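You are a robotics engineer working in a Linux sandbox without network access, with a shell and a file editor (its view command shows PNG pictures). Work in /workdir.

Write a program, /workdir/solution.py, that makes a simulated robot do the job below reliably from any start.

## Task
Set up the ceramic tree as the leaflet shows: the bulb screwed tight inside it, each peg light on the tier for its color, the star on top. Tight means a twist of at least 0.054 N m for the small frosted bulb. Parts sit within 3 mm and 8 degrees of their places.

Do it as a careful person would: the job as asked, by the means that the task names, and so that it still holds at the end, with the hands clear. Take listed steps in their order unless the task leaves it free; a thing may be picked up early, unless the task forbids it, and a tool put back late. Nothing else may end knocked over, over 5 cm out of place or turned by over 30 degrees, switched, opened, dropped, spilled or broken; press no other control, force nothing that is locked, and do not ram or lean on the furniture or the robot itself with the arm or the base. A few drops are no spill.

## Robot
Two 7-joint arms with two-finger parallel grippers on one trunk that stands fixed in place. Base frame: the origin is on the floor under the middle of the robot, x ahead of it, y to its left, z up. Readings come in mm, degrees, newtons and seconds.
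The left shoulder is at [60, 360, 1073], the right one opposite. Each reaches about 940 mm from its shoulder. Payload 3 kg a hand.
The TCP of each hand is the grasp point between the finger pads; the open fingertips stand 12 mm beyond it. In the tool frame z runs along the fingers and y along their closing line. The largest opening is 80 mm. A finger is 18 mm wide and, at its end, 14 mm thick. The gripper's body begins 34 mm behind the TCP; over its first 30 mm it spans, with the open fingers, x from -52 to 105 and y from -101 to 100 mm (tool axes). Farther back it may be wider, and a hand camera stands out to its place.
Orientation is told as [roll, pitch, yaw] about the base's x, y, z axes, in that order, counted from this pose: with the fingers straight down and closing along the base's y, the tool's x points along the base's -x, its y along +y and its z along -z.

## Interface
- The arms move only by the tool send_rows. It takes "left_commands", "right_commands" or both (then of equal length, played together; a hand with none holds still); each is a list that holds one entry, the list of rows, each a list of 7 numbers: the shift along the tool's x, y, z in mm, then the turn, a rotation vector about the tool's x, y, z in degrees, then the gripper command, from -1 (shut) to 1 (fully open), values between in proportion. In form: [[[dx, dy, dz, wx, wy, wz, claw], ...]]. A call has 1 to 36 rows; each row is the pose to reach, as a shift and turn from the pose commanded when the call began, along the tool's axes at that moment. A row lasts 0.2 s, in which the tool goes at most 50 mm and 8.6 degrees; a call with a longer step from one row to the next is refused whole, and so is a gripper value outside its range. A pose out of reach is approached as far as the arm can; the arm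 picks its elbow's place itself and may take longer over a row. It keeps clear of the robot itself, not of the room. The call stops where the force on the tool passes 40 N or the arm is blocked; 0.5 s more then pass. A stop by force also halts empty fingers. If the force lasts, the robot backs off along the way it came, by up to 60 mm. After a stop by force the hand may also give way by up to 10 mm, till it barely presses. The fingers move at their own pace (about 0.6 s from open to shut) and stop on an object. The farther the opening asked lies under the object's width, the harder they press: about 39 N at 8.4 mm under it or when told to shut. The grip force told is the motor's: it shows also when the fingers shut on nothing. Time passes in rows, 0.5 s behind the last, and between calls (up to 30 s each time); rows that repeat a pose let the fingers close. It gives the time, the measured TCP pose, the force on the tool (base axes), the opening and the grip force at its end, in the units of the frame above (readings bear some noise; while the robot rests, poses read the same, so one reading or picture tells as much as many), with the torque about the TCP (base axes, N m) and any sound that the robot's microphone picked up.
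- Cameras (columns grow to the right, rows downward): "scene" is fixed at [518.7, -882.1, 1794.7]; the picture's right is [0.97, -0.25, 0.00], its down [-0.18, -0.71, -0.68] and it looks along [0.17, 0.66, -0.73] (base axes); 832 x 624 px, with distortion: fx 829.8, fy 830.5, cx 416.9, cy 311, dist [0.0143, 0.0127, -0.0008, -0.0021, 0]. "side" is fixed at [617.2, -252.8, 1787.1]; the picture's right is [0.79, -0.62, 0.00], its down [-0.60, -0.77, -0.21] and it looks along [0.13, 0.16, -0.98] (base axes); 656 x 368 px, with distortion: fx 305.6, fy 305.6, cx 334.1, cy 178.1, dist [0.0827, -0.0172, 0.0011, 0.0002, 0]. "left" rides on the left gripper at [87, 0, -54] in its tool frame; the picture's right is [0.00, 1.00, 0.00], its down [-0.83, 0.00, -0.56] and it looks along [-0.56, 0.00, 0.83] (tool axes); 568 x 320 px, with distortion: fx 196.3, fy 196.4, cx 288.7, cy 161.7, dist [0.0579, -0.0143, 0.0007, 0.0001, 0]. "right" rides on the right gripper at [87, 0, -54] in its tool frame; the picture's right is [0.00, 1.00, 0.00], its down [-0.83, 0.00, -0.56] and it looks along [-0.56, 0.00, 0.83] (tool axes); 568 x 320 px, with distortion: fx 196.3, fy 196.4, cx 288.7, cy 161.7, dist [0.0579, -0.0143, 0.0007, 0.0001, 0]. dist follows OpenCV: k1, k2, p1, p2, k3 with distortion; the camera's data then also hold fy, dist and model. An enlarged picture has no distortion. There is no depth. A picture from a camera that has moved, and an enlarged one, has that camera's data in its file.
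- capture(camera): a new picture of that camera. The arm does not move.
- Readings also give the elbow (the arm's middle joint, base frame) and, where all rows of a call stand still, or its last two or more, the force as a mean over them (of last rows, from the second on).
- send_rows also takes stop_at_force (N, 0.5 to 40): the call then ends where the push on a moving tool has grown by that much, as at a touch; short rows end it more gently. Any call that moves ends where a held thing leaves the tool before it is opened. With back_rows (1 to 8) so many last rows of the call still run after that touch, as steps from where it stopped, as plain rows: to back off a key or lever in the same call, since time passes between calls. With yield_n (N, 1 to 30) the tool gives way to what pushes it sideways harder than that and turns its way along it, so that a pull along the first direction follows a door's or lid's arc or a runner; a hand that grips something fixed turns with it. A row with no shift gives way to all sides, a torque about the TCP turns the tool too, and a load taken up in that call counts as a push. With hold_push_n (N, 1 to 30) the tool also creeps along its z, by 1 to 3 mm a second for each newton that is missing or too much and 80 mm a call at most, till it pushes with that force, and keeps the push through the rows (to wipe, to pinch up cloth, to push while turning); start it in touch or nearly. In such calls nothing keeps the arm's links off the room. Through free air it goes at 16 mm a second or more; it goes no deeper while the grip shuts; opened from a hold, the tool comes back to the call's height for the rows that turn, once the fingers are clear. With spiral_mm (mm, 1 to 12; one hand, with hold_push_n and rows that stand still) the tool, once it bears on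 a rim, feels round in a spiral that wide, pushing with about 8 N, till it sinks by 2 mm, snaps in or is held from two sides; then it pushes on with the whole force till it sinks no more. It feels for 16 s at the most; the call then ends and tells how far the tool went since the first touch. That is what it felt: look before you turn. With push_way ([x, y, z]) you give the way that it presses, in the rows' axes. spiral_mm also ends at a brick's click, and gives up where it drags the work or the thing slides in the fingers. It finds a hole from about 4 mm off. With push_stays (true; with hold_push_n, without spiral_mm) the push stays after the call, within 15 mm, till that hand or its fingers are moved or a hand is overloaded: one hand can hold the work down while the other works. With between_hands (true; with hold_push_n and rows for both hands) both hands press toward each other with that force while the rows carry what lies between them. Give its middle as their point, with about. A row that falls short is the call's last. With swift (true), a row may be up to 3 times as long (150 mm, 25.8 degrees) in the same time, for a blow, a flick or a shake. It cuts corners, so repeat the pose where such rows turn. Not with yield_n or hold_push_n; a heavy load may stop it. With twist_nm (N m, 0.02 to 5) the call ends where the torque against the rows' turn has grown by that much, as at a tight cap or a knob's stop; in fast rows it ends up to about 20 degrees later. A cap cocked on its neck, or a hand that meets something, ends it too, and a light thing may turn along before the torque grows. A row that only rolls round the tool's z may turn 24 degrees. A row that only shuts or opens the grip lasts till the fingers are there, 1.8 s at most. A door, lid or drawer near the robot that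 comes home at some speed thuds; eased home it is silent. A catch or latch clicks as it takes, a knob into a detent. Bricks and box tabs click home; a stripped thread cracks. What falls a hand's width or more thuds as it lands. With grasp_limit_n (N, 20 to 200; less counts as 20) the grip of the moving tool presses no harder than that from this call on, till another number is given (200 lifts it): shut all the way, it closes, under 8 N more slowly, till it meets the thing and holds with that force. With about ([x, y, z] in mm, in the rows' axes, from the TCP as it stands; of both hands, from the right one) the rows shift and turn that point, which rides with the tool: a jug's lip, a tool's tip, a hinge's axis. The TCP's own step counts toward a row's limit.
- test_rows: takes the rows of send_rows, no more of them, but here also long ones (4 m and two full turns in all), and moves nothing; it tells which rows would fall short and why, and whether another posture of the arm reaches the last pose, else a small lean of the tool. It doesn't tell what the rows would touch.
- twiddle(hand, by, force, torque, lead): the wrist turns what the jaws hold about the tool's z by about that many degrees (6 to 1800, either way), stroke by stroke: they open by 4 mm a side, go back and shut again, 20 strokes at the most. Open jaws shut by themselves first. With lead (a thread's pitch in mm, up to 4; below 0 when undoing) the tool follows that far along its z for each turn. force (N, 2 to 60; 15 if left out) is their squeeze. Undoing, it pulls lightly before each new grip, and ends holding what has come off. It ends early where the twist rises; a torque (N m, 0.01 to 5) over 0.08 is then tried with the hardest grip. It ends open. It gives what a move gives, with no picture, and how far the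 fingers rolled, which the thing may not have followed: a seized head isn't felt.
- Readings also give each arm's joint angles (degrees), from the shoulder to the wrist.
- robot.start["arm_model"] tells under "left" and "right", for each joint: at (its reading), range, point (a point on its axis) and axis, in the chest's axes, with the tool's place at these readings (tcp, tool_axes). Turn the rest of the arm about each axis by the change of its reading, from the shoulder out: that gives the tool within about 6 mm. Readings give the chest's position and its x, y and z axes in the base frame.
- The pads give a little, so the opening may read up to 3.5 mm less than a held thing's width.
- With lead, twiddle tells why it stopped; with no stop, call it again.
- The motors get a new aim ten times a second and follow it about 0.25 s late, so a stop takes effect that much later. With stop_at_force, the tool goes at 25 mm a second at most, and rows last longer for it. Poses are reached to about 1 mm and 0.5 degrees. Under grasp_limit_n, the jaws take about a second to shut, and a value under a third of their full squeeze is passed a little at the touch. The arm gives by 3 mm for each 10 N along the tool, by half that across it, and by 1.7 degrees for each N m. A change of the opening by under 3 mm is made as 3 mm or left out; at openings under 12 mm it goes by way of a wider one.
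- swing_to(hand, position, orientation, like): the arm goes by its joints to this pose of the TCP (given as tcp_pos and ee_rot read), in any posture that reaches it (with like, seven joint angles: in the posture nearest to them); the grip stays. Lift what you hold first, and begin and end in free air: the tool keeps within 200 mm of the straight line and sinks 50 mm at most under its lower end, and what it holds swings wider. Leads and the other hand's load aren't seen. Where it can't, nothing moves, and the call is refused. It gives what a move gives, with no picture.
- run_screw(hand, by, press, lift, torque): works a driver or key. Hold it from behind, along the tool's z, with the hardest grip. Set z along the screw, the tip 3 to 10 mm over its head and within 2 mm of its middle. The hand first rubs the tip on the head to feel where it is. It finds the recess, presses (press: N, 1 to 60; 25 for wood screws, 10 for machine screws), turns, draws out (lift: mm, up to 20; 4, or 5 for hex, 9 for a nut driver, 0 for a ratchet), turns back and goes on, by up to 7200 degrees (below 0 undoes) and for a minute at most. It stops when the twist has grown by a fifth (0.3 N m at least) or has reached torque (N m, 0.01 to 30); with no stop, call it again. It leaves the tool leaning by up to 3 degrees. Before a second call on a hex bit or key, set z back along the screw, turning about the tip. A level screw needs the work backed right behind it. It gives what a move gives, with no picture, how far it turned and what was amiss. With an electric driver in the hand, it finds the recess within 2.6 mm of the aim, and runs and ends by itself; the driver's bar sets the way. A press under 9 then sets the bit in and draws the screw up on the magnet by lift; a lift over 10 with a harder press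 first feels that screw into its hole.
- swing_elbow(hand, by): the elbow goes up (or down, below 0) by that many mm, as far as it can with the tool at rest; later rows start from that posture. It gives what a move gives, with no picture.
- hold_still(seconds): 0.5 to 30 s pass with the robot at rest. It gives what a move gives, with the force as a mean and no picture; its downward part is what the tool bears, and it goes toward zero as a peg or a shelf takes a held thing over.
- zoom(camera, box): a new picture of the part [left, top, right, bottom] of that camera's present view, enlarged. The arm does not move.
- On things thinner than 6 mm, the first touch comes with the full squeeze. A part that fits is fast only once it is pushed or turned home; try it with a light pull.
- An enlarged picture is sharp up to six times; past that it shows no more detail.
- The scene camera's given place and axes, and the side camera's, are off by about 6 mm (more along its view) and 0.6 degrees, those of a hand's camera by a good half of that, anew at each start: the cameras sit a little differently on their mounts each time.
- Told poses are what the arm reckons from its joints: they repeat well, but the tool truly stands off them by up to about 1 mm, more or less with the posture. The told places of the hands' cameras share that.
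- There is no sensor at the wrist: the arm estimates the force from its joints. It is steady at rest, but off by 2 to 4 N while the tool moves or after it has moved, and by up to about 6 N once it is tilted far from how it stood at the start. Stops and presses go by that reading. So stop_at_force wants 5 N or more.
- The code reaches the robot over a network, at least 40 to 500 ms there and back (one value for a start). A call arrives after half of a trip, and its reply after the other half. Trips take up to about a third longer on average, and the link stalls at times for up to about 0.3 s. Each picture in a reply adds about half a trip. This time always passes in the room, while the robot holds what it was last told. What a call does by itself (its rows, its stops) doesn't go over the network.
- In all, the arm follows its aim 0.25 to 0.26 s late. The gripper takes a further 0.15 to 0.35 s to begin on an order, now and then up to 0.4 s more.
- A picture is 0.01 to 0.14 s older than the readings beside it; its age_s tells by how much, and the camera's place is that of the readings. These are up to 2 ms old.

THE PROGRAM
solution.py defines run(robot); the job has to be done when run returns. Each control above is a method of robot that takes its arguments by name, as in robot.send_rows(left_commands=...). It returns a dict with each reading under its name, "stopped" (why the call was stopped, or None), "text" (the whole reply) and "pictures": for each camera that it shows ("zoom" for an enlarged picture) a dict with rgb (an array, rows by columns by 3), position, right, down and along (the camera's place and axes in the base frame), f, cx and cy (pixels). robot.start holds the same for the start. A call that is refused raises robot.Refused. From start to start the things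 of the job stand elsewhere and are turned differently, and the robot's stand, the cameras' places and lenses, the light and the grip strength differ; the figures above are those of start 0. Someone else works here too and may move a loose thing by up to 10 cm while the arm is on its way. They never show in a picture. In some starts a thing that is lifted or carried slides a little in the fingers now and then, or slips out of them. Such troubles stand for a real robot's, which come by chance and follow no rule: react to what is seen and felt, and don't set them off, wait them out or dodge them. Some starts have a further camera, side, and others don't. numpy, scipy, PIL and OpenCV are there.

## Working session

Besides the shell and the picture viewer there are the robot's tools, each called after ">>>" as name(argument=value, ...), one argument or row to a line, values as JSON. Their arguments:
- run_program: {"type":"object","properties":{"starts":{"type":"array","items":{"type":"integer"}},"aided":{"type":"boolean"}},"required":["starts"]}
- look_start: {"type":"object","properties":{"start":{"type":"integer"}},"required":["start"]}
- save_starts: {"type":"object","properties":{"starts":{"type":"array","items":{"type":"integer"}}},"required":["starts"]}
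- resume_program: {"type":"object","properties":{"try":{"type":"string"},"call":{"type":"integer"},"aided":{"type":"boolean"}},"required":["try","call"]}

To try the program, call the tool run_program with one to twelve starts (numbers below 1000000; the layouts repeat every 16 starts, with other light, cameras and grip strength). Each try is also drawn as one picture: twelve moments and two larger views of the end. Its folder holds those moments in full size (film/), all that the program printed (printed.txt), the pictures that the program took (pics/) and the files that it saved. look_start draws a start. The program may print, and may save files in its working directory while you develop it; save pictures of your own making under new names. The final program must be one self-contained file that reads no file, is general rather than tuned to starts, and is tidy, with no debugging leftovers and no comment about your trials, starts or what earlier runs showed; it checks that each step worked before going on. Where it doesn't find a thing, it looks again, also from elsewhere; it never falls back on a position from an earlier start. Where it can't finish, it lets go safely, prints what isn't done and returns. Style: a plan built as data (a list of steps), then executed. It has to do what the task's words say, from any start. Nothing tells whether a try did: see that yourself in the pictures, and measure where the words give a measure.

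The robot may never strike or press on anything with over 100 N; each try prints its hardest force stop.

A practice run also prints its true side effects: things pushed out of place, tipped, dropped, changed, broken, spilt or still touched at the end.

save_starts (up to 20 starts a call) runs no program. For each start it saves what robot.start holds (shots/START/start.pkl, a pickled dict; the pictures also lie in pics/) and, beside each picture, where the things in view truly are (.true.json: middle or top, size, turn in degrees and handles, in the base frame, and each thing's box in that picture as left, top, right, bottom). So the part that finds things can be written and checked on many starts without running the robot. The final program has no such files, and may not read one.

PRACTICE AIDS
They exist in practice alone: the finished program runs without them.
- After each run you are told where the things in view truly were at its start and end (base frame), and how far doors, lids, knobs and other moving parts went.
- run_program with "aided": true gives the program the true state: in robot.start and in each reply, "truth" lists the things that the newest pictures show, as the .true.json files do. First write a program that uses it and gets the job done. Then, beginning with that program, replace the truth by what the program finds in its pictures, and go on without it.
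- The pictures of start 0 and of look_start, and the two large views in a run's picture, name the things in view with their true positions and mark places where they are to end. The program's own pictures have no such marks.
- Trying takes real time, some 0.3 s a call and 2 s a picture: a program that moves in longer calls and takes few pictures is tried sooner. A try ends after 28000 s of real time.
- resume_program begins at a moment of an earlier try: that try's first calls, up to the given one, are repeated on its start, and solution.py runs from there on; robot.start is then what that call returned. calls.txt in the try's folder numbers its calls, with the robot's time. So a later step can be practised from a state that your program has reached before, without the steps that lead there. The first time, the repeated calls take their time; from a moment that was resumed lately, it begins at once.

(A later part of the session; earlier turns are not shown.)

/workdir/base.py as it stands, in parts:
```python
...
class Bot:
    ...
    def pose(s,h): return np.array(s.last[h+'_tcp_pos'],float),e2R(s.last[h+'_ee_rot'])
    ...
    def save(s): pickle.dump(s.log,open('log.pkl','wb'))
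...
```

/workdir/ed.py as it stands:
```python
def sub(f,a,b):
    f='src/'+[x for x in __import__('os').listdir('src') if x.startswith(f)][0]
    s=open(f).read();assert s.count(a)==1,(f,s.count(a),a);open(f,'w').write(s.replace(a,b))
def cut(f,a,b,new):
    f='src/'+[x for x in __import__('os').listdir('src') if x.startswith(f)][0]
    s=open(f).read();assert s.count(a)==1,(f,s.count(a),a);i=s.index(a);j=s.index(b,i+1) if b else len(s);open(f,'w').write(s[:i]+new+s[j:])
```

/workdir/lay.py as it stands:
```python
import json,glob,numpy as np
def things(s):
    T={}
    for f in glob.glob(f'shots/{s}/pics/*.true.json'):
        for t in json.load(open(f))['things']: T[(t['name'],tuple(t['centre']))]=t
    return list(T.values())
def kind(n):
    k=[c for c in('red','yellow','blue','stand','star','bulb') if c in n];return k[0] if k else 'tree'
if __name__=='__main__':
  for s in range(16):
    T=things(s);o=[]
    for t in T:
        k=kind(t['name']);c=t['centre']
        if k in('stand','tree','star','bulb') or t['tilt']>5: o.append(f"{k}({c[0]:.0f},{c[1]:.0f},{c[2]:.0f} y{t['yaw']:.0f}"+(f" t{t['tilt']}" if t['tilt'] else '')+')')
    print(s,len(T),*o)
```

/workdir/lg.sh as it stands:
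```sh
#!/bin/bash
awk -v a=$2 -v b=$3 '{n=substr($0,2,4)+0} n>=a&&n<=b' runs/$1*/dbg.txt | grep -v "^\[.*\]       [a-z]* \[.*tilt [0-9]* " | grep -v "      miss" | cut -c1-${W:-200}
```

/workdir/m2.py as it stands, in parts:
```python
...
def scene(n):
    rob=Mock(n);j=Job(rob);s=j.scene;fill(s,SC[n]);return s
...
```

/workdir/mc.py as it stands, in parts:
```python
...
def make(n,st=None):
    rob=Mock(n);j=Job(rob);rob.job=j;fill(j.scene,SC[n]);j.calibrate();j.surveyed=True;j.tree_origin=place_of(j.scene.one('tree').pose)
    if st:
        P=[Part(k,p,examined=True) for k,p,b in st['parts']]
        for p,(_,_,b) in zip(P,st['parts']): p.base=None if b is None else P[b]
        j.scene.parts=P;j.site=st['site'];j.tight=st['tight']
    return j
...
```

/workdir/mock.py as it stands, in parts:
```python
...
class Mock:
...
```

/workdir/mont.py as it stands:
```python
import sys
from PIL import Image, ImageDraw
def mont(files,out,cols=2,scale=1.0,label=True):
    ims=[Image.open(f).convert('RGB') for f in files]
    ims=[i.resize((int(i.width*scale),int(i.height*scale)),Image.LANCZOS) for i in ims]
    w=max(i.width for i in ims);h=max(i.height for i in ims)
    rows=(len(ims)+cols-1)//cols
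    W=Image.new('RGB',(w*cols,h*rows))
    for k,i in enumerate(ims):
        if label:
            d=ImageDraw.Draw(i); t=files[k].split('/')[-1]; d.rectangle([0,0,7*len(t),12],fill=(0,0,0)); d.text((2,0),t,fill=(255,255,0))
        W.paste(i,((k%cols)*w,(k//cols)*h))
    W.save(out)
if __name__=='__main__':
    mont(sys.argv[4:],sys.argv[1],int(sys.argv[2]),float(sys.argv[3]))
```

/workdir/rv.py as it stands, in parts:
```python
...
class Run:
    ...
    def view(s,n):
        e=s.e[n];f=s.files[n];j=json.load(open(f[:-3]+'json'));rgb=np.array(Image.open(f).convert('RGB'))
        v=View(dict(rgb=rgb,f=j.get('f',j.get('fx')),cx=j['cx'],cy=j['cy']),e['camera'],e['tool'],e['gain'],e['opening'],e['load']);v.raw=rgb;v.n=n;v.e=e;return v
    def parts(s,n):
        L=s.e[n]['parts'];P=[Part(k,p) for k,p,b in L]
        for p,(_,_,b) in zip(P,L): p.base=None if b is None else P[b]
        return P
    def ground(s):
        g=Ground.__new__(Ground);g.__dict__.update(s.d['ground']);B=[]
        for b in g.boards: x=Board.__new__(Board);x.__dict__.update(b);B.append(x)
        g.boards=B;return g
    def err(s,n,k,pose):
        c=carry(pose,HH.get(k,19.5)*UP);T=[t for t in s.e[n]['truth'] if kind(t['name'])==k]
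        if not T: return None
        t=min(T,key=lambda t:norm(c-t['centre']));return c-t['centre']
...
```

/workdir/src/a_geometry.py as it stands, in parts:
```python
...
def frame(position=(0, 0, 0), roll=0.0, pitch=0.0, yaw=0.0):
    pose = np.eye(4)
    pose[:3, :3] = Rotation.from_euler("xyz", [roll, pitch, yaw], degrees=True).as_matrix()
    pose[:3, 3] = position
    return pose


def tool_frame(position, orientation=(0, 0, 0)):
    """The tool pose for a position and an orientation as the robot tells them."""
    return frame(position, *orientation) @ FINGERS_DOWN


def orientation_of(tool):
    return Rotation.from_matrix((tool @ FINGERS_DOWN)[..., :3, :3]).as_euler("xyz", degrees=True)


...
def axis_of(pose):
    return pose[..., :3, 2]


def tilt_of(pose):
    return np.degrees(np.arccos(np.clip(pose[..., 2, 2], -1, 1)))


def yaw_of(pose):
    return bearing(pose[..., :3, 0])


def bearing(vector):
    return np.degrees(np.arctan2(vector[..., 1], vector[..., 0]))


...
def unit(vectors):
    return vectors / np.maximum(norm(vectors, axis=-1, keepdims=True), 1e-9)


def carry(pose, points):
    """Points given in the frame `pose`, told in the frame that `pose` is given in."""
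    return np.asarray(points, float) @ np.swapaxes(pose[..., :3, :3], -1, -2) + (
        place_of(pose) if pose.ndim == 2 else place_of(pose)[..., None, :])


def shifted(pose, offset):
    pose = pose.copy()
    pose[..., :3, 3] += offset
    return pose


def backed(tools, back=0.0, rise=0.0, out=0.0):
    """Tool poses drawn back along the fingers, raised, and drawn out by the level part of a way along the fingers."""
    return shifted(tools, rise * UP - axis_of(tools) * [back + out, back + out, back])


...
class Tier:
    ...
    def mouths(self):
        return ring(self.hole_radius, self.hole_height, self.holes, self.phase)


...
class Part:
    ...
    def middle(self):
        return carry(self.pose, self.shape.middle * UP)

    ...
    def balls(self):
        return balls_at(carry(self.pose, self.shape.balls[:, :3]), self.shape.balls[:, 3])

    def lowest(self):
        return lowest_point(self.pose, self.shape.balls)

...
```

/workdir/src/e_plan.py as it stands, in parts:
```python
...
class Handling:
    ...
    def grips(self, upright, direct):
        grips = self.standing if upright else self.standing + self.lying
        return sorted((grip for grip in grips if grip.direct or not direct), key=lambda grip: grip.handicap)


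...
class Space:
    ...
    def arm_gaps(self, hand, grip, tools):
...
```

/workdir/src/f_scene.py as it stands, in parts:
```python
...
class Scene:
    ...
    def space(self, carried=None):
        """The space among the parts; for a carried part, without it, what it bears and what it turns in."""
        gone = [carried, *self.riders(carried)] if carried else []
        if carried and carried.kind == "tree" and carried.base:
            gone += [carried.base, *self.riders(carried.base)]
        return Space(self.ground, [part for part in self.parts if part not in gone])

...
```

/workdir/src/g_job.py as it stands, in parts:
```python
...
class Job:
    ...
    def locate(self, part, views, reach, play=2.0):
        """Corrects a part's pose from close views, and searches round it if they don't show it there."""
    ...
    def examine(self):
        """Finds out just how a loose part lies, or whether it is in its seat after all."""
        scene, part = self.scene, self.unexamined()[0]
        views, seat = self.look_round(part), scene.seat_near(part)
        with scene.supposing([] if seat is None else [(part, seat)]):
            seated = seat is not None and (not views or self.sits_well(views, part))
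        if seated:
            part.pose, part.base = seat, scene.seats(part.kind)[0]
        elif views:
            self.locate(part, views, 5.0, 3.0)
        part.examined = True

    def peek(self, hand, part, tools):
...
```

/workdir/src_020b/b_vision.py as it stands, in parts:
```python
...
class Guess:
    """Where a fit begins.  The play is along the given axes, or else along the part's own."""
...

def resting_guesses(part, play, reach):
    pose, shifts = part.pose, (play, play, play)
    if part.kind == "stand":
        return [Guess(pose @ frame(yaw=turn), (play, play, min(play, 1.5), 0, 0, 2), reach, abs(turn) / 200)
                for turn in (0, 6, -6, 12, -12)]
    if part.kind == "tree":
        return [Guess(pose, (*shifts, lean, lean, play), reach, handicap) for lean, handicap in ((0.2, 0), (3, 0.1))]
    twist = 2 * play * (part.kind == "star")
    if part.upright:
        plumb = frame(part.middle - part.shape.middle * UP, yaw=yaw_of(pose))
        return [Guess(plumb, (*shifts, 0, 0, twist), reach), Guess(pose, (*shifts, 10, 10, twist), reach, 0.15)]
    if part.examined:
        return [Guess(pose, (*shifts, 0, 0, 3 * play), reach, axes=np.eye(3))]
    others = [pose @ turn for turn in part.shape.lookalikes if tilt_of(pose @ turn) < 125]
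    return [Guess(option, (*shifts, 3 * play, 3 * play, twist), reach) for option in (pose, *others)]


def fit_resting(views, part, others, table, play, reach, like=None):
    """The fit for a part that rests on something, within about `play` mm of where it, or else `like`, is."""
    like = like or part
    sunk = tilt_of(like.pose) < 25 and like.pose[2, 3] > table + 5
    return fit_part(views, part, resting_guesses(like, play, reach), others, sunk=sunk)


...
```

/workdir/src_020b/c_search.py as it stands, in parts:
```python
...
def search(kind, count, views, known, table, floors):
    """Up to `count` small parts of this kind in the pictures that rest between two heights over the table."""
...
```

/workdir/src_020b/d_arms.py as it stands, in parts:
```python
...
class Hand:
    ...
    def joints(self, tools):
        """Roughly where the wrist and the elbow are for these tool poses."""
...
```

View /workdir/tmp/m.png

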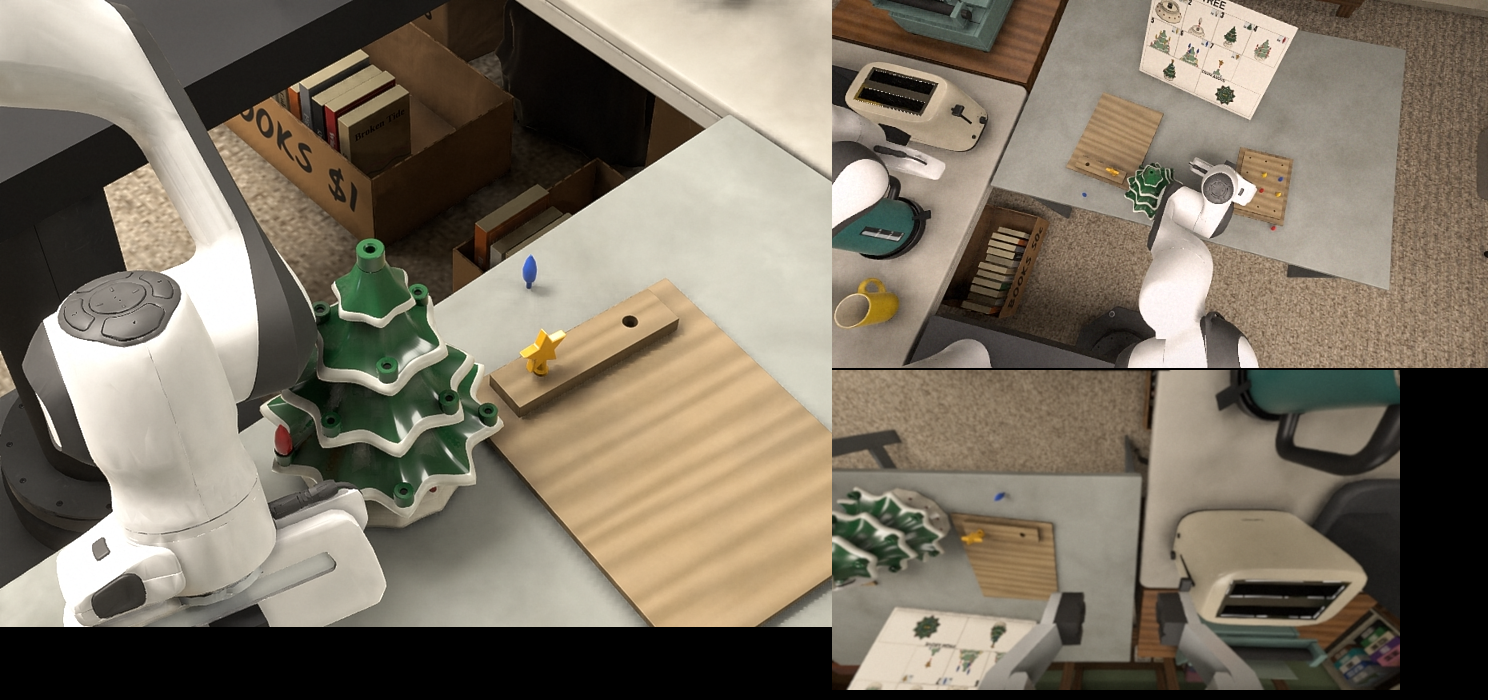

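```bash
cd /workdir; cat > t53.py <<'E'
import sys;sys.argv=['x']
exec(open('mock.py').read().split("if __name__")[0])
rob=Mock(9);j=Job(rob);h=j.hands[1];m=rob.start['arm_model']['right']
def fk(m,q,chest):
    T=frame(chest);out=[]
    for at,p,a,x in zip(m['at'],m['point'],m['axis'],q):
        out.append((carry(T,p),T[:3,:3]@unit(np.array(a))))
        M=frame(p);M[:3,:3]=Rotation.from_rotvec(unit(np.array(a))*(x-at),degrees=True).as_matrix();T=T@M@frame(-np.array(p))
    return out,carry(T,m['tcp'])
if __name__=='__main__':
  o,t=fk(m,[50.7, 55.4, -35.1, 102.6, 46.7, 12.7, 4.2],rob.start['chest position'])
  print(t);[print(p,a*100) for p,a in o]
  T=tool_frame([739.6, -200.6, 782.5],[0.2, -25.9, -15.1]);w,e=h.joints(T);print(w,e)
  tree=Part('tree',frame([637,-7,784],yaw=62));B=tree.balls()
  def gap(c,r): return (norm(B[:,:3]-c,axis=1)-B[:,3]-r).min()
  W,A=o[5];F=-o[4][1]
  print('actual',[round(gap(W+A*s,r),1) for s,r in((0,75),(60,55),(80,52),(100,40))],[round(gap(W+A*85+F*s,45),1) for s in (0,50,100,150)])
  A=unit(np.cross(w-e,axis_of(T)));print(A*100, 'nominal',[round(gap(w+A*s,r),1) for s,r in((0,75),(60,55),(80,52),(100,40))])
E
python3 t53.py
```

```text
[ 739.7 -200.3  782.8]
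[  59.8 -360.1 1073. ] [  0.   0. 100.]
[  59.8 -360.1 1073. ] [-77.4  63.3   0. ]
[ 224.5 -158.8 1252.5] [52.1 63.7 56.8]
[ 285.5 -159.1 1196.9] [-42.6  77.1 -47.3]
[ 574.2 -163.1  930.5] [ 60.8 -14.4 -78.1]
[ 574.2 -163.1  930.5] [19.5 98.  -2.8]
[ 697.3 -189.3  872.7] [ 42.4 -11.  -89.9]
[ 577.7 -213.4  938.1] [ 331.9 -283.  1236.4]
actual [np.float64(50.3), np.float64(19.3), np.float64(3.9), np.float64(-2.7)] [np.float64(6.1), np.float64(31.0), np.float64(65.4), np.float64(106.3)]
[-65.4  65.  -38.7] nominal [np.float64(95.0), np.float64(84.5), np.float64(81.7), np.float64(90.6)]
```

```bash
cd /workdir; W=170 ./lg.sh 021_start2001 456 472 | grep -v send_rows; echo; W=170 ./lg.sh 021_start2002 325 348 | grep -v send_rows;  echo; W=170 ./lg.sh 021_start2006 303 311
```

```text
[ 456  873.4]   fit locate tree [456] q 0.95 moved [0.7 2.5 0.5] turn [ 0.9 -0.6  0.4] ERR [ 1.3 -0.2  0.7] tilt 1.2/0 yaw -165.9/-166.0
[ 458  876.1]   fit check_load star [458] q 0.98 moved [-0.   0.1 -0. ] turn [-0.   0.3  0.7] ERR [ 1.4  1.4 -0.1] tilt 1.1/2 yaw 15.0/-165.0
[ 458  876.1]   fit locate tree [456, 458] q 0.73 moved [ 1.4  0.  -3. ] turn [-0.2 -0.   0. ] ERR [ 2.7 -0.2 -2.3] tilt 1.1/0 yaw -165.9/-166.0
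[ 461  879.8]   fit height_over star [461] q 0.97 moved [ 0.  -0.1 -0. ] turn [-0.1 -0.5  0.2] ERR [ 1.1  1.3 -0.6] tilt 1.4/2 yaw 14.2/-166.0
[ 461  879.8]   fit height_over tree [461] q 0.86 moved [ 0.1 -0.4 -0.8] turn [ 0.8 -2.   0.2] ERR [ 2.1  0.2 -4.2] tilt 3.1/0 yaw -165.7/-166.0
[ 461  879.8]    HEIGHT_OVER 5.818
[ 465  885.2]   fit sits_well star [465] q 0.98 moved [-0.2  0.9  3.4] turn [-0.4  0.3 -0.3] ERR [1.1 1.  0.8] tilt 0.6/0 yaw 13.9/-166.0
[ 467  894.5]      swing_to l [ 489.9  450.2 1103. ] [ 0.2 -0.1  0. ] w 23.6 F [0.1 0.  1.2] Tz -0.17 {'hand': 'left', 'position': [490.0, 450.0, 1103.0], 'orientation': 
[ 471  903.8]   fit sits_well star [469, 471] q 0.92 moved [-1.3  0.3  3.3] turn [-0.7  1.   0. ] ERR [-0.1  0.4  0.7] tilt 0.3/0 yaw 14.1/-166.0
[ 471  903.8] TROUBLE run:2174 | <lambda>:2152 | mount:2051 | <genexpr>:2051 | transfer:1936 | place:1951 | confirm:1911 the star part is not in its seat

[ 326  789.0]   fit check_load red [326] q 0.83 moved [-0.1 -0.1  0.1] turn [0.3 0.  0.1] ERR [ 0.6 -0.9  0.4] tilt 0.3/1
[ 327  789.0]   fit locate tree [327] q 0.99 moved [-0.2 -0.7  0.3] turn [-0.1 -0.1 -0.1] ERR [-1.   0.8  0.8] tilt 0.0/0 yaw 65.5/66.0
[ 329  793.2]   fit check_load red [329] q 0.79 moved [-0.2  0.3  0.3] turn [ 0.2  0.7 -0.1] ERR [ 0.2 -0.3  1. ] tilt 0.9/1
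[ 329  793.2]   fit locate tree [327, 329] q 0.97 moved [-0.1 -0.1  0.3] turn [-0. -0.  0.] ERR [-2.1  0.7  0. ] tilt 0.0/0 yaw 65.5/66.0
[ 330  795.4]   WORLD green ceramic tree [703.  70. 883.] -> [708.  69. 883.] tcp dist 98
[ 330  795.4]   WORLD white tree stand [701.  70. 775.] -> [705.  70. 774.] tcp dist 114
[ 333  799.1]   fit height_over red [333] q 0.80 moved [-0.3  0.1  0.2] turn [-0.4  1.7 -0.3] ERR [-0.1 -0.5  1.1] tilt 1.4/1
[ 333  799.1]   fit height_over tree [333] q 0.01 moved [ 0. -0. -0.] turn [-0. -0.  0.] ERR [-3.1  1.7  0. ] tilt 0.0/1 yaw 65.5/68.0
[ 333  799.1]    HEIGHT_OVER 9.641
[ 334  801.4]   WORLD green ceramic tree [705.  69. 883.] -> [709.  68. 883.] tcp dist 98
[ 335  801.4]   fit check_load red [335] q 0.78 moved [-0.4  0.3 -0.4] turn [ 0.2  0.2 -0.1] ERR [0.4 0.2 0.4] tilt 0.4/1
[ 335  801.4]   fit locate tree [335] q 1.00 moved [-0.5 -0.8  1.2] turn [0.1 0.2 1.7] ERR [-8.6  1.8  1.3] tilt 0.2/2 yaw 67.2/68.0
[ 339  807.3]   fit height_over red [339] q 0.71 moved [-0.2  0.   0.2] turn [ 0.   1.  -0.3] ERR [-0.4 -0.4  0.2] tilt 1.2/1
[ 339  807.3]   fit height_over tree [339] q 0.01 moved [-0.1  0.1  0.4] turn [ 0.   2.5 -0. ] ERR [-3.9  0.9  1.7] tilt 2.7/1 yaw 67.2/68.0
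[ 339  807.3]    HEIGHT_OVER 4.527
[ 340  810.0]   WORLD green ceramic tree [706.  69. 883.] -> [696.  67. 886.] tcp dist 94
[ 341  813.0]   WORLD green ceramic tree [696.  67. 886.] -> [707.  69. 882.] tcp dist 102
[ 341  813.0]   WORLD red peg light [659. 134. 831.] -> [664. 135. 830.] tcp dist 90
[ 341  813.0]   WORLD red peg light [750. 128. 840.] -> [756. 129. 830.] tcp dist 157
[ 341  813.0]   WORLD red peg light [623.  54. 837.] -> [622.  62. 756.] tcp dist 82
[ 341  813.0]   WORLD red peg light [695. -10. 832.] -> [700.  -9. 830.] tcp dist 109
[ 341  813.0]   WORLD red peg light [773.  39. 841.] -> [778.  40. 830.] tcp dist 164
[ 343  815.3]   fit sits_well red [343] q 0.13 moved [-0.6 -1.   1.8] turn [-5.   5.2  0.2] ERR [  2.5 -11.   78.7] tilt 7.3/95
[ 347  826.4]   fit sits_well red [345, 347] q 0.04 moved [-0.  -0.6  1.5] turn [ 0.4 -1.4  0. ] ERR [  3.1 -10.6  78.4] tilt 1.3/95
[ 347  826.4] TROUBLE run:2174 | <lambda>:2152 | mount:2051 | <genexpr>:2051 | transfer:1936 | place:1951 | confirm:1911 the red part is not in its seat

[ 303  609.5]      send_rows r [ 774.3 -224.7  787.4] [  0.1 -25.7  90.1] w 23.4 F [-0.5  0.3 -0.1] Tz 0.04   
[ 304  611.4]      send_rows r [ 774.3 -224.7  787.4] [  0.1 -25.7  90.1] w 11.1 F [-0.3  0.7  0. ] Tz 0.03 {'grasp_limit_n': 20}  
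[ 305  613.9]      send_rows r [ 774.2 -224.9  833.3] [  0.1 -25.7  90.1] w 11.1 F [-1.8  1.  -1. ] Tz -0.27   
[ 306  617.4]      send_rows r [784.4 -33.3 957.3] [  0.  -25.6  98.6] w 11.1 F [-0.8 -0.4 -0.5] Tz -0.12   
[ 307  617.4]   fit check_load yellow [307] q 0.78 moved [-0.2 -2.2  0.5] turn [ 0.5  0.  -0. ] ERR [-0.4  1.1  1. ] tilt 0.4/0
[ 308  617.4]   fit locate tree [308] q 0.94 moved [-1.1  1.8  1. ] turn [ 0.2  0.  -0.2] ERR [-1.2  0.8  1. ] tilt 0.2/0 yaw 173.3/173.0
[ 309  620.5]      send_rows r [780.9 -12.6 896.9] [  0.  -25.5  98.6] w 11.1 F [-0.7 -3.1  0.1] Tz 0.02   
[ 310  620.5]   fit check_load yellow [310] q 0.84 moved [-0.1 -0.1 -0. ] turn [ 0.8 -0.  -0.2] ERR [-1.   0.6  0.6] tilt 1.1/0
[ 310  620.5]   fit locate tree [308, 310] q 0.49 moved [-1.   2.1  1.1] turn [-0.3 -0.5 -0.1] ERR [-1.3  1.   1.1] tilt 0.5/1 yaw 173.2/173.0
[ 310  620.5]   fit locate tree [308, 310] q 0.47 moved [-1.   2.6  1. ] turn [-0.2 -0.5 -0. ] ERR [-1.4  1.5  1. ] tilt 0.5/1 yaw 173.3/173.0
[ 310  620.5] TROUBLE run:2174 | <lambda>:2152 | mount:2051 | <genexpr>:2051 | transfer:1936 | place:1944 | insert:1869 | locate:1749 the tree part is not where it was
[ 311  626.5]      send_rows r [784.4 -29.6 957.8] [  0.  -25.6  98.5] w 11.1 F [-0.2 -0.6 -1. ] Tz -0.19   
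```

```bash
cd /workdir; W=200 ./lg.sh 021_start2002 314 342 | grep -E "MOVE|send_rows|check_load" | cut -c1-175; W=200 ./lg.sh 021_start2006 295 302 | grep -E "MOVE"; python3 rv.py 021_start2002 327,329,333,335 1 tree,red; cp tmp/m.png tmp/m1.png;  python3 rv.py 021_start2006 308,310 1 tree,yellow; python3 -c "
from PIL import Image
a,b=Image.open('tmp/m1.png'),Image.open('tmp/m.png');M=Image.new('RGB',(a.width,a.height+b.height));M.paste(a,(0,0));M.paste(b,(0,a.height));M.save('tmp/m.png')"
```

```text
[ 314  765.7]      send_rows l [ 490.5  450.7 1101.8] [-0.4 -0.1  0.1] w 35.8 F [ 1.1 -1.2  0.5] Tz 0.0   
[ 316  767.9] MOVE right red seat lying [ 603.1 -221.5  766. ] [  0.   32.4 -15.5] -> [617.3  61.2 832.5] [  0.  -59.9 -33.5] cost 3.24 skew 0.0 w 11.6
[ 317  772.2]      send_rows r [ 645.5 -234.8  832.7] [ -0.5  32.1 -15.7] w 23.4 F [-0.4 -3.7 -1.5] Tz -0.12   
[ 319  774.9]      send_rows r [ 616.7 -225.8  786.3] [  0.1  32.3 -15.4] w 23.4 F [ 0.1 -1.  -0.2] Tz 0.0   
[ 321  777.7]      send_rows r [ 603.9 -222.1  765.3] [  0.1  32.3 -15.4] w 23.4 F [ 0.7 -0.3 -0.3] Tz 0.15   
[ 322  779.0]      send_rows r [ 603.8 -221.8  765.4] [ -0.4  32.1 -15.2] w 23.3 F [ 1.7 -2.5 -0.3] Tz 0.09   
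[ 323  781.5]      send_rows r [ 602.8 -220.6  765.3] [ -0.1  32.4 -15.2] w 11.1 F [ 0.7 -0.3  1.6] Tz 0.12 {'grasp_limit_n': 20}  
[ 324  784.2]      send_rows r [ 602.8 -220.6  810.9] [ -0.2  32.4 -15.2] w 11.1 F [ 0.7  0.6 -1.7] Tz 0.14   
[ 325  789.0]      send_rows r [586.2  81.9 902.6] [ -0.8 -60.  -32.5] w 11.1 F [ 1.3 -0.6 -4.3] Tz -0.21   
[ 326  789.0]   fit check_load red [326] q 0.83 moved [-0.1 -0.1  0.1] turn [0.3 0.  0.1] ERR [ 0.6 -0.9  0.4] tilt 0.3/1
[ 328  793.2]      send_rows r [614.1  63.3 845.9] [ -0.6 -60.  -32.9] w 11.1 F [-4.1  0.1 -0.4] Tz -0.19   
[ 329  793.2]   fit check_load red [329] q 0.79 moved [-0.2  0.3  0.3] turn [ 0.2  0.7 -0.1] ERR [ 0.2 -0.3  1. ] tilt 0.9/1
[ 330  795.4]      send_rows r [617.7  59.7 846.1] [ -0.5 -61.1 -33.1] w 11.1 F [-2.5 -0.2 -1.5] Tz -0.28   
[ 331  796.7]      send_rows r [618.3  59.7 847.5] [  0.5 -60.9 -33.9] w 11.1 F [-2.4 -1.4 -3.5] Tz -0.03   
[ 332  799.1]      send_rows r [618.   60.  841.6] [  0.5 -61.  -34. ] w 11.1 F [-3.3 -1.4  5. ] Tz -0.27   
[ 334  801.4]      send_rows r [618.7  59.5 846.6] [  0.3 -60.8 -33.8] w 11.1 F [ 1.  -1.9 -3.3] Tz -0.08   
[ 335  801.4]   fit check_load red [335] q 0.78 moved [-0.4  0.3 -0.4] turn [ 0.2  0.2 -0.1] ERR [0.4 0.2 0.4] tilt 0.4/1
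[ 336  803.6]      send_rows r [616.9  57.1 848.7] [  0.3 -60.8 -32.3] w 11.1 F [-1.  -0.6 -3.2] Tz -0.32   
[ 337  804.9]      send_rows r [616.1  58.2 849. ] [ -0.6 -61.  -31. ] w 11.1 F [ 1.3  1.  -1.3] Tz -0.37   
[ 338  807.3]      send_rows r [615.9  58.6 842.2] [ -0.6 -61.1 -31. ] w 11.1 F [-1.  -1.9  2.4] Tz -0.06   
[ 340  810.0]      send_rows r [615.3  59.1 838. ] [ -0.6 -61.  -31. ] w 11.1 F [-0.9  1.2  2.8] Tz -0.3   
[ 341  813.0]      send_rows r [615.8  59.4 838.2] [ -0.6 -61.1 -31. ] w 23.1 F [ 0.  -0.5 -1.4] Tz -0.08   
[ 342  815.3]      send_rows r [575.   84.7 865.2] [ -0.6 -61.1 -31. ] w 23.1 F [ 1.7 -1.2 -2.2] Tz -0.27   
[ 298  600.3] MOVE right yellow seat up [ 775.1 -225.9  787.8] [  0. -26.  90.] -> [783.  -15.3 883.3] [ -0.  -26.   98.5] cost 1.48 skew 0.0 w 11.6
```

View /workdir/tmp/m.png

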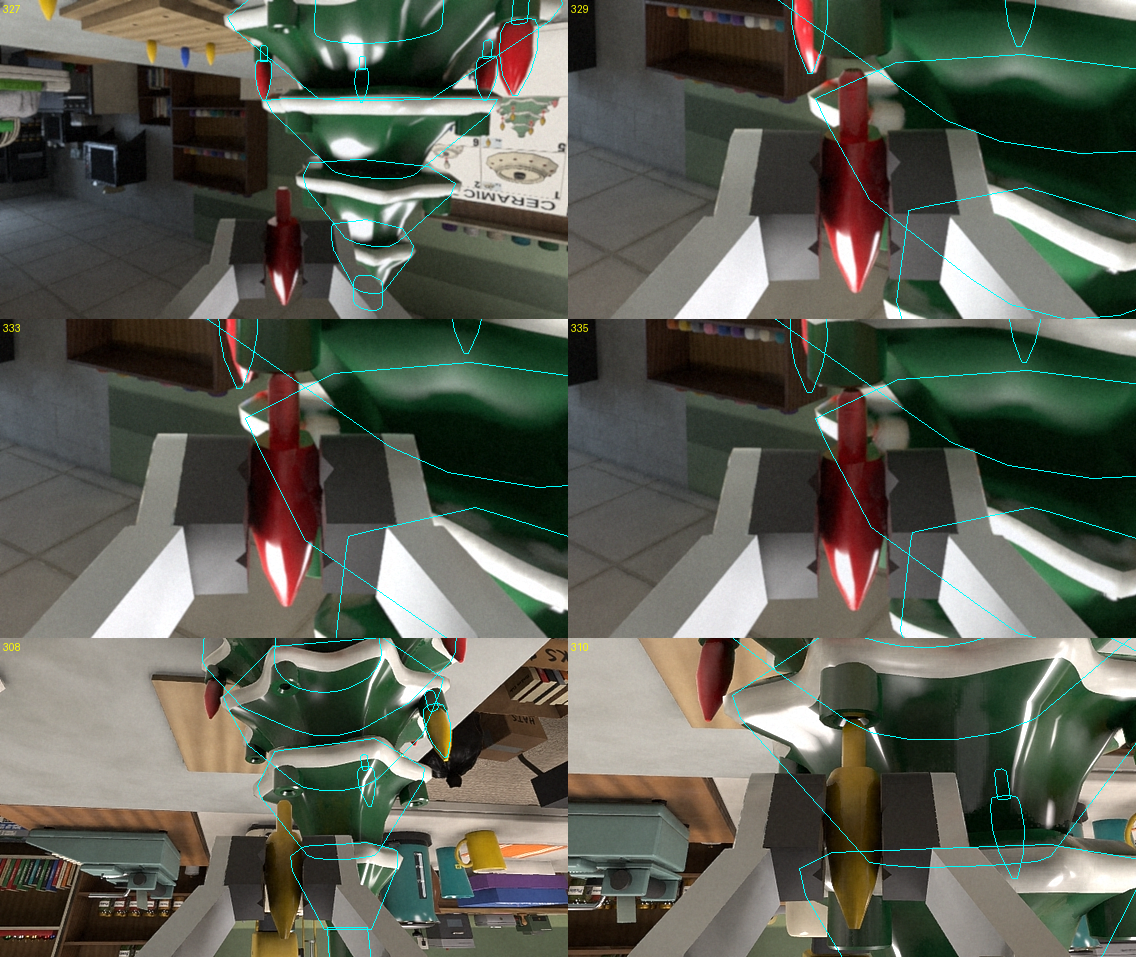

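```bash
cd /workdir; cat > t54.py <<'E'
import sys;sys.argv=['x']
exec(open('mc.py').read().split("if __name__=='__main__' and")[0])
j=make(6);s=j.scene;site=np.array([700,30,s.ground.height]);s.parts=[s.one('stand'),s.one('tree')];s.parts[0].pose=frame(site);tree=s.parts[1];tree.base=s.parts[0]
h=j.hands[1]
for tier in TIERS[:3]:
  for hole in range(2):
    tree.pose=frame(site+TREE_SEAT*UP,yaw=225-tier.phase-hole*360/tier.holes);foot=tier.mouths()[hole]-STEM*UP;sp=s.space()
    G=tree.pose@np.array([frame(foot,yaw=bearing(-foot)+a) for a in range(-45,46,15)])
    for g in [g for g in HANDLING['red'].grips(False,True) if g.air==12]:
        T=G@g.tool;gp=np.min([sp.arm_gaps(h,g,backed(T,*st)) for st in[(0,0),(0,7),(0,14.5)]],axis=0);ld=np.min([sp.arm_gaps(h,g,backed(T,*np.add(st,(0,14.5,0)))) for st in LEAD_IN],axis=0)
        print(tier.colour,hole,'lean %.0f'%-orientation_of(T[0])[1],gp,ld)
E
python3 t54.py
```

```text
red 0 lean 26 [-3.2  1.   4.5  5.7  5.7  4.2 -2.8] [ 9.4 12.  12.  12.  12.  12.   9. ]
red 0 lean 31 [-3.5  0.5  3.8  5.5  5.5  5.2 -2.4] [10.8 12.  12.  12.  12.  12.  11.4]
red 0 lean 20 [-2.9  1.4  5.1  5.9  5.9  3.  -3.1] [ 7.3 11.7 12.  12.  12.  12.   6.7]
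red 0 lean 53 [0.5 2.1 2.1 2.1 2.1 2.1 0.1] [12. 12. 12. 12. 12. 12. 12.]
red 0 lean 60 [ -0.3   1.7   1.7   1.7   1.7   1.7 -10.4] [12.  12.  12.  12.  12.  12.   2.8]
red 0 lean 45 [1.1 2.5 2.5 2.5 2.5 2.5 1.2] [12. 12. 12. 12. 12. 12. 12.]
red 1 lean 26 [-2.8  4.2  5.7  5.7  4.5  1.  -3.2] [ 9.  12.  12.  12.  12.  12.   9.4]
red 1 lean 31 [-2.4  5.2  5.5  5.5  3.8  0.5 -3.5] [11.4 12.  12.  12.  12.  12.  10.8]
red 1 lean 20 [-3.1  3.   5.9  5.9  5.1  1.4 -2.9] [ 6.7 12.  12.  12.  12.  11.7  7.3]
red 1 lean 53 [2.1 2.1 2.1 2.1 2.1 2.1 0.1] [12. 12. 12. 12. 12. 12. 12.]
red 1 lean 60 [  1.7   1.7   1.7   1.7   1.7   1.7 -10.4] [12.  12.  12.  12.  12.  12.   2.8]
red 1 lean 45 [1.2 2.5 2.5 2.5 2.5 2.5 1.1] [12. 12. 12. 12. 12. 12. 12.]
yellow 0 lean 26 [-5.3 -1.   2.8  5.7  5.7  3.9 -3.6] [ 7.3 11.8 12.  12.  12.  12.   9.2]
yellow 0 lean 31 [-5.7 -1.6  2.1  5.2  5.5  3.2 -2.7] [ 8.8 12.  12.  12.  12.  12.  10.3]
yellow 0 lean 20 [-4.9 -0.4  1.6  4.1  4.1  1.8 -4.7] [ 5.3  9.9 12.  12.  12.  12.   7.8]
yellow 0 lean 53 [-1.8  1.1  2.1  2.1  2.1  2.1  1.6] [12. 12. 12. 12. 12. 12. 12.]
yellow 0 lean 60 [-2.6  0.1  1.7  1.7  1.7  1.7  0.8] [12. 12. 12. 12. 12. 12. 12.]
yellow 0 lean 45 [-1.2  2.2  2.5  2.5  2.5  2.5  0.3] [12. 12. 12. 12. 12. 12. 12.]
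yellow 1 lean 26 [-3.6  3.9  5.7  5.7  2.8 -1.  -5.3] [ 9.2 12.  12.  12.  12.  11.8  7.3]
yellow 1 lean 31 [-2.7  3.2  5.5  5.2  2.1 -1.6 -5.7] [10.3 12.  12.  12.  12.  12.   8.8]
yellow 1 lean 20 [-4.7  1.8  4.1  4.1  1.6 -0.4 -4.9] [ 7.8 12.  12.  12.  12.   9.9  5.3]
yellow 1 lean 53 [ 1.6  2.1  2.1  2.1  2.1  1.1 -1.8] [12. 12. 12. 12. 12. 12. 12.]
yellow 1 lean 60 [ 0.8  1.7  1.7  1.7  1.7  0.1 -2.6] [12. 12. 12. 12. 12. 12. 12.]
yellow 1 lean 45 [ 0.3  2.5  2.5  2.5  2.5  2.2 -1.2] [12. 12. 12. 12. 12. 12. 12.]
blue 0 lean 26 [-3.2  0.2  2.2  4.2  2.2  0.2 -3.2] [ 9. 12. 12. 12. 12. 12.  9.]
blue 0 lean 31 [-3.9  0.4  2.3  4.3  2.3  0.4 -3.9] [10.8 12.  12.  12.  12.  12.  10.8]
blue 0 lean 20 [-3.3  0.3  2.3  4.3  2.3  0.3 -3.3] [ 7.1 12.  12.  12.  12.  12.   7.1]
blue 0 lean 53 [-3.2  1.1  2.1  2.1  2.1  1.1 -3.2] [12. 12. 12. 12. 12. 12. 12.]
blue 0 lean 60 [-2.9  1.7  1.7  1.7  1.7  1.7 -2.9] [12. 12. 12. 12. 12. 12. 12.]
blue 0 lean 45 [-3.9  0.5  2.5  2.5  2.5  0.5 -3.9] [12. 12. 12. 12. 12. 12. 12.]
blue 1 lean 26 [-3.2  0.2  2.2  4.2  2.2  0.2 -3.2] [ 9. 12. 12. 12. 12. 12.  9.]
blue 1 lean 31 [-3.9  0.4  2.3  4.3  2.3  0.4 -3.9] [10.8 12.  12.  12.  12.  12.  10.8]
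blue 1 lean 20 [-3.3  0.3  2.3  4.3  2.3  0.3 -3.3] [ 7.1 12.  12.  12.  12.  12.   7.1]
blue 1 lean 53 [-3.2  1.1  2.1  2.1  2.1  1.1 -3.2] [12. 12. 12. 12. 12. 12. 12.]
blue 1 lean 60 [-2.9  1.7  1.7  1.7  1.7  1.7 -2.9] [12. 12. 12. 12. 12. 12. 12.]
blue 1 lean 45 [-3.9  0.5  2.5  2.5  2.5  0.5 -3.9] [12. 12. 12. 12. 12. 12. 12.]
```

```bash
cd /workdir; cat > /tmp/x.py <<'E'
from ed import *
sub('b','return [Guess(pose, (*shifts, 0, 0, 3 * play), reach, axes=np.eye(3))]','return [Guess(pose, (play, play, 0.3, 0, 0, 3 * play), reach, axes=np.eye(3))]')
sub('b','''def resting_guesses(part, play, reach):''','''def resting_guesses(part, table, play, reach):''')
sub('b','''        return [Guess(pose, (*shifts, lean, lean, play), reach, handicap) for lean, handicap in ((0.2, 0), (3, 0.1))]
''','''        plumb = frame([*part.middle[:2], table + TREE_SEAT if part.base else pose[2, 3]], yaw=yaw_of(pose))
        return [Guess(plumb, (*shifts, 0.2, 0.2, play), reach), Guess(pose, (*shifts, 3, 3, play), reach, 0.1)]
''')
sub('b','resting_guesses(like, play, reach)','resting_guesses(like, table, play, reach)')
sub('g','''            self.locate(part, views, 5.0, 3.0)
''','''            self.locate(part, views, 5.0, 3.0)
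            part.pose = shifted(part.pose, max(scene.ground.height - part.lowest(), 0) * UP)
''')
E
PYTHONPATH=. python3 /tmp/x.py; cat > t55.py <<'E'
import sys,re;A=sys.argv[1:];sys.argv=['x']
exec(open('rv.py').read().split("if __name__")[0])
old=[];new=[]
for r in A:
    R=Run(r);g=R.ground()
    for l in open(R.dir+'/dbg.txt'):
        m=re.search(r'fit locate tree \[([\d, ]+)\] q ([\d.]+).*ERR \[(.*?)\] tilt ([\d.]+)/(\d+)',l)
        if not m: continue
        ns=list(map(int,m[1].split(',')));P=R.parts(ns[-1]);t=[p for p in P if p.kind=='tree'][0]
        if t.base is None or R.e[ns[-1]]['held'] is None: continue
        pose,q=fit_resting([R.view(n) for n in ns],t,P,g.height,1.5 if len(ns)==1 else 1.0,4.0 if len(ns)==1 else 2.5)
        e0=np.array(m[3].split(),float);e1=R.err(ns[-1],'tree',pose);old.append([*e0,float(m[2]),float(m[4])]);new.append([*e1,q,tilt_of(pose)])
        if norm(e0-e1)>1.5 or q<float(m[2])-.1: print(r,ns,e0,m[2],m[4],m[5],'->',e1,'%.2f'%q,'%.1f'%tilt_of(pose))
np.set_printoptions(precision=2)
for X in(old,new): X=np.array(X);print(len(X),X.mean(0),X.std(0))
E
export OMP_NUM_THREADS=1; (python3 t55.py 021_start2001 021_start2003 021_start2005 021_start2007 > tmp/mca.txt &); python3 t55.py 021_start2000 021_start2004 021_start2006 021_start2009; sleep 5; cat tmp/mca.txt
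```

```text
021_start2009 [581] [ 0.5 -0.3  0.8] 0.87 1.0 0 -> [ 1.4 -1.4  1.5] 0.82 0.1
110 [0.01 0.53 0.58 0.91 0.23] [1.08 1.16 0.65 0.1  0.23]
110 [0.03 0.52 0.55 0.91 0.17] [1.09 1.18 0.63 0.09 0.15]
021_start2001 [456, 458] [ 2.7 -0.2 -2.3] 0.73 1.1 0 -> [ 1.9 -0.3  0.4] 0.83 1.8
107 [ 0.7  -0.33  0.01  0.93  0.17] [0.94 1.09 0.78 0.05 0.16]
107 [ 0.68 -0.33  0.04  0.93  0.13] [0.92 1.1  0.74 0.05 0.18]
```

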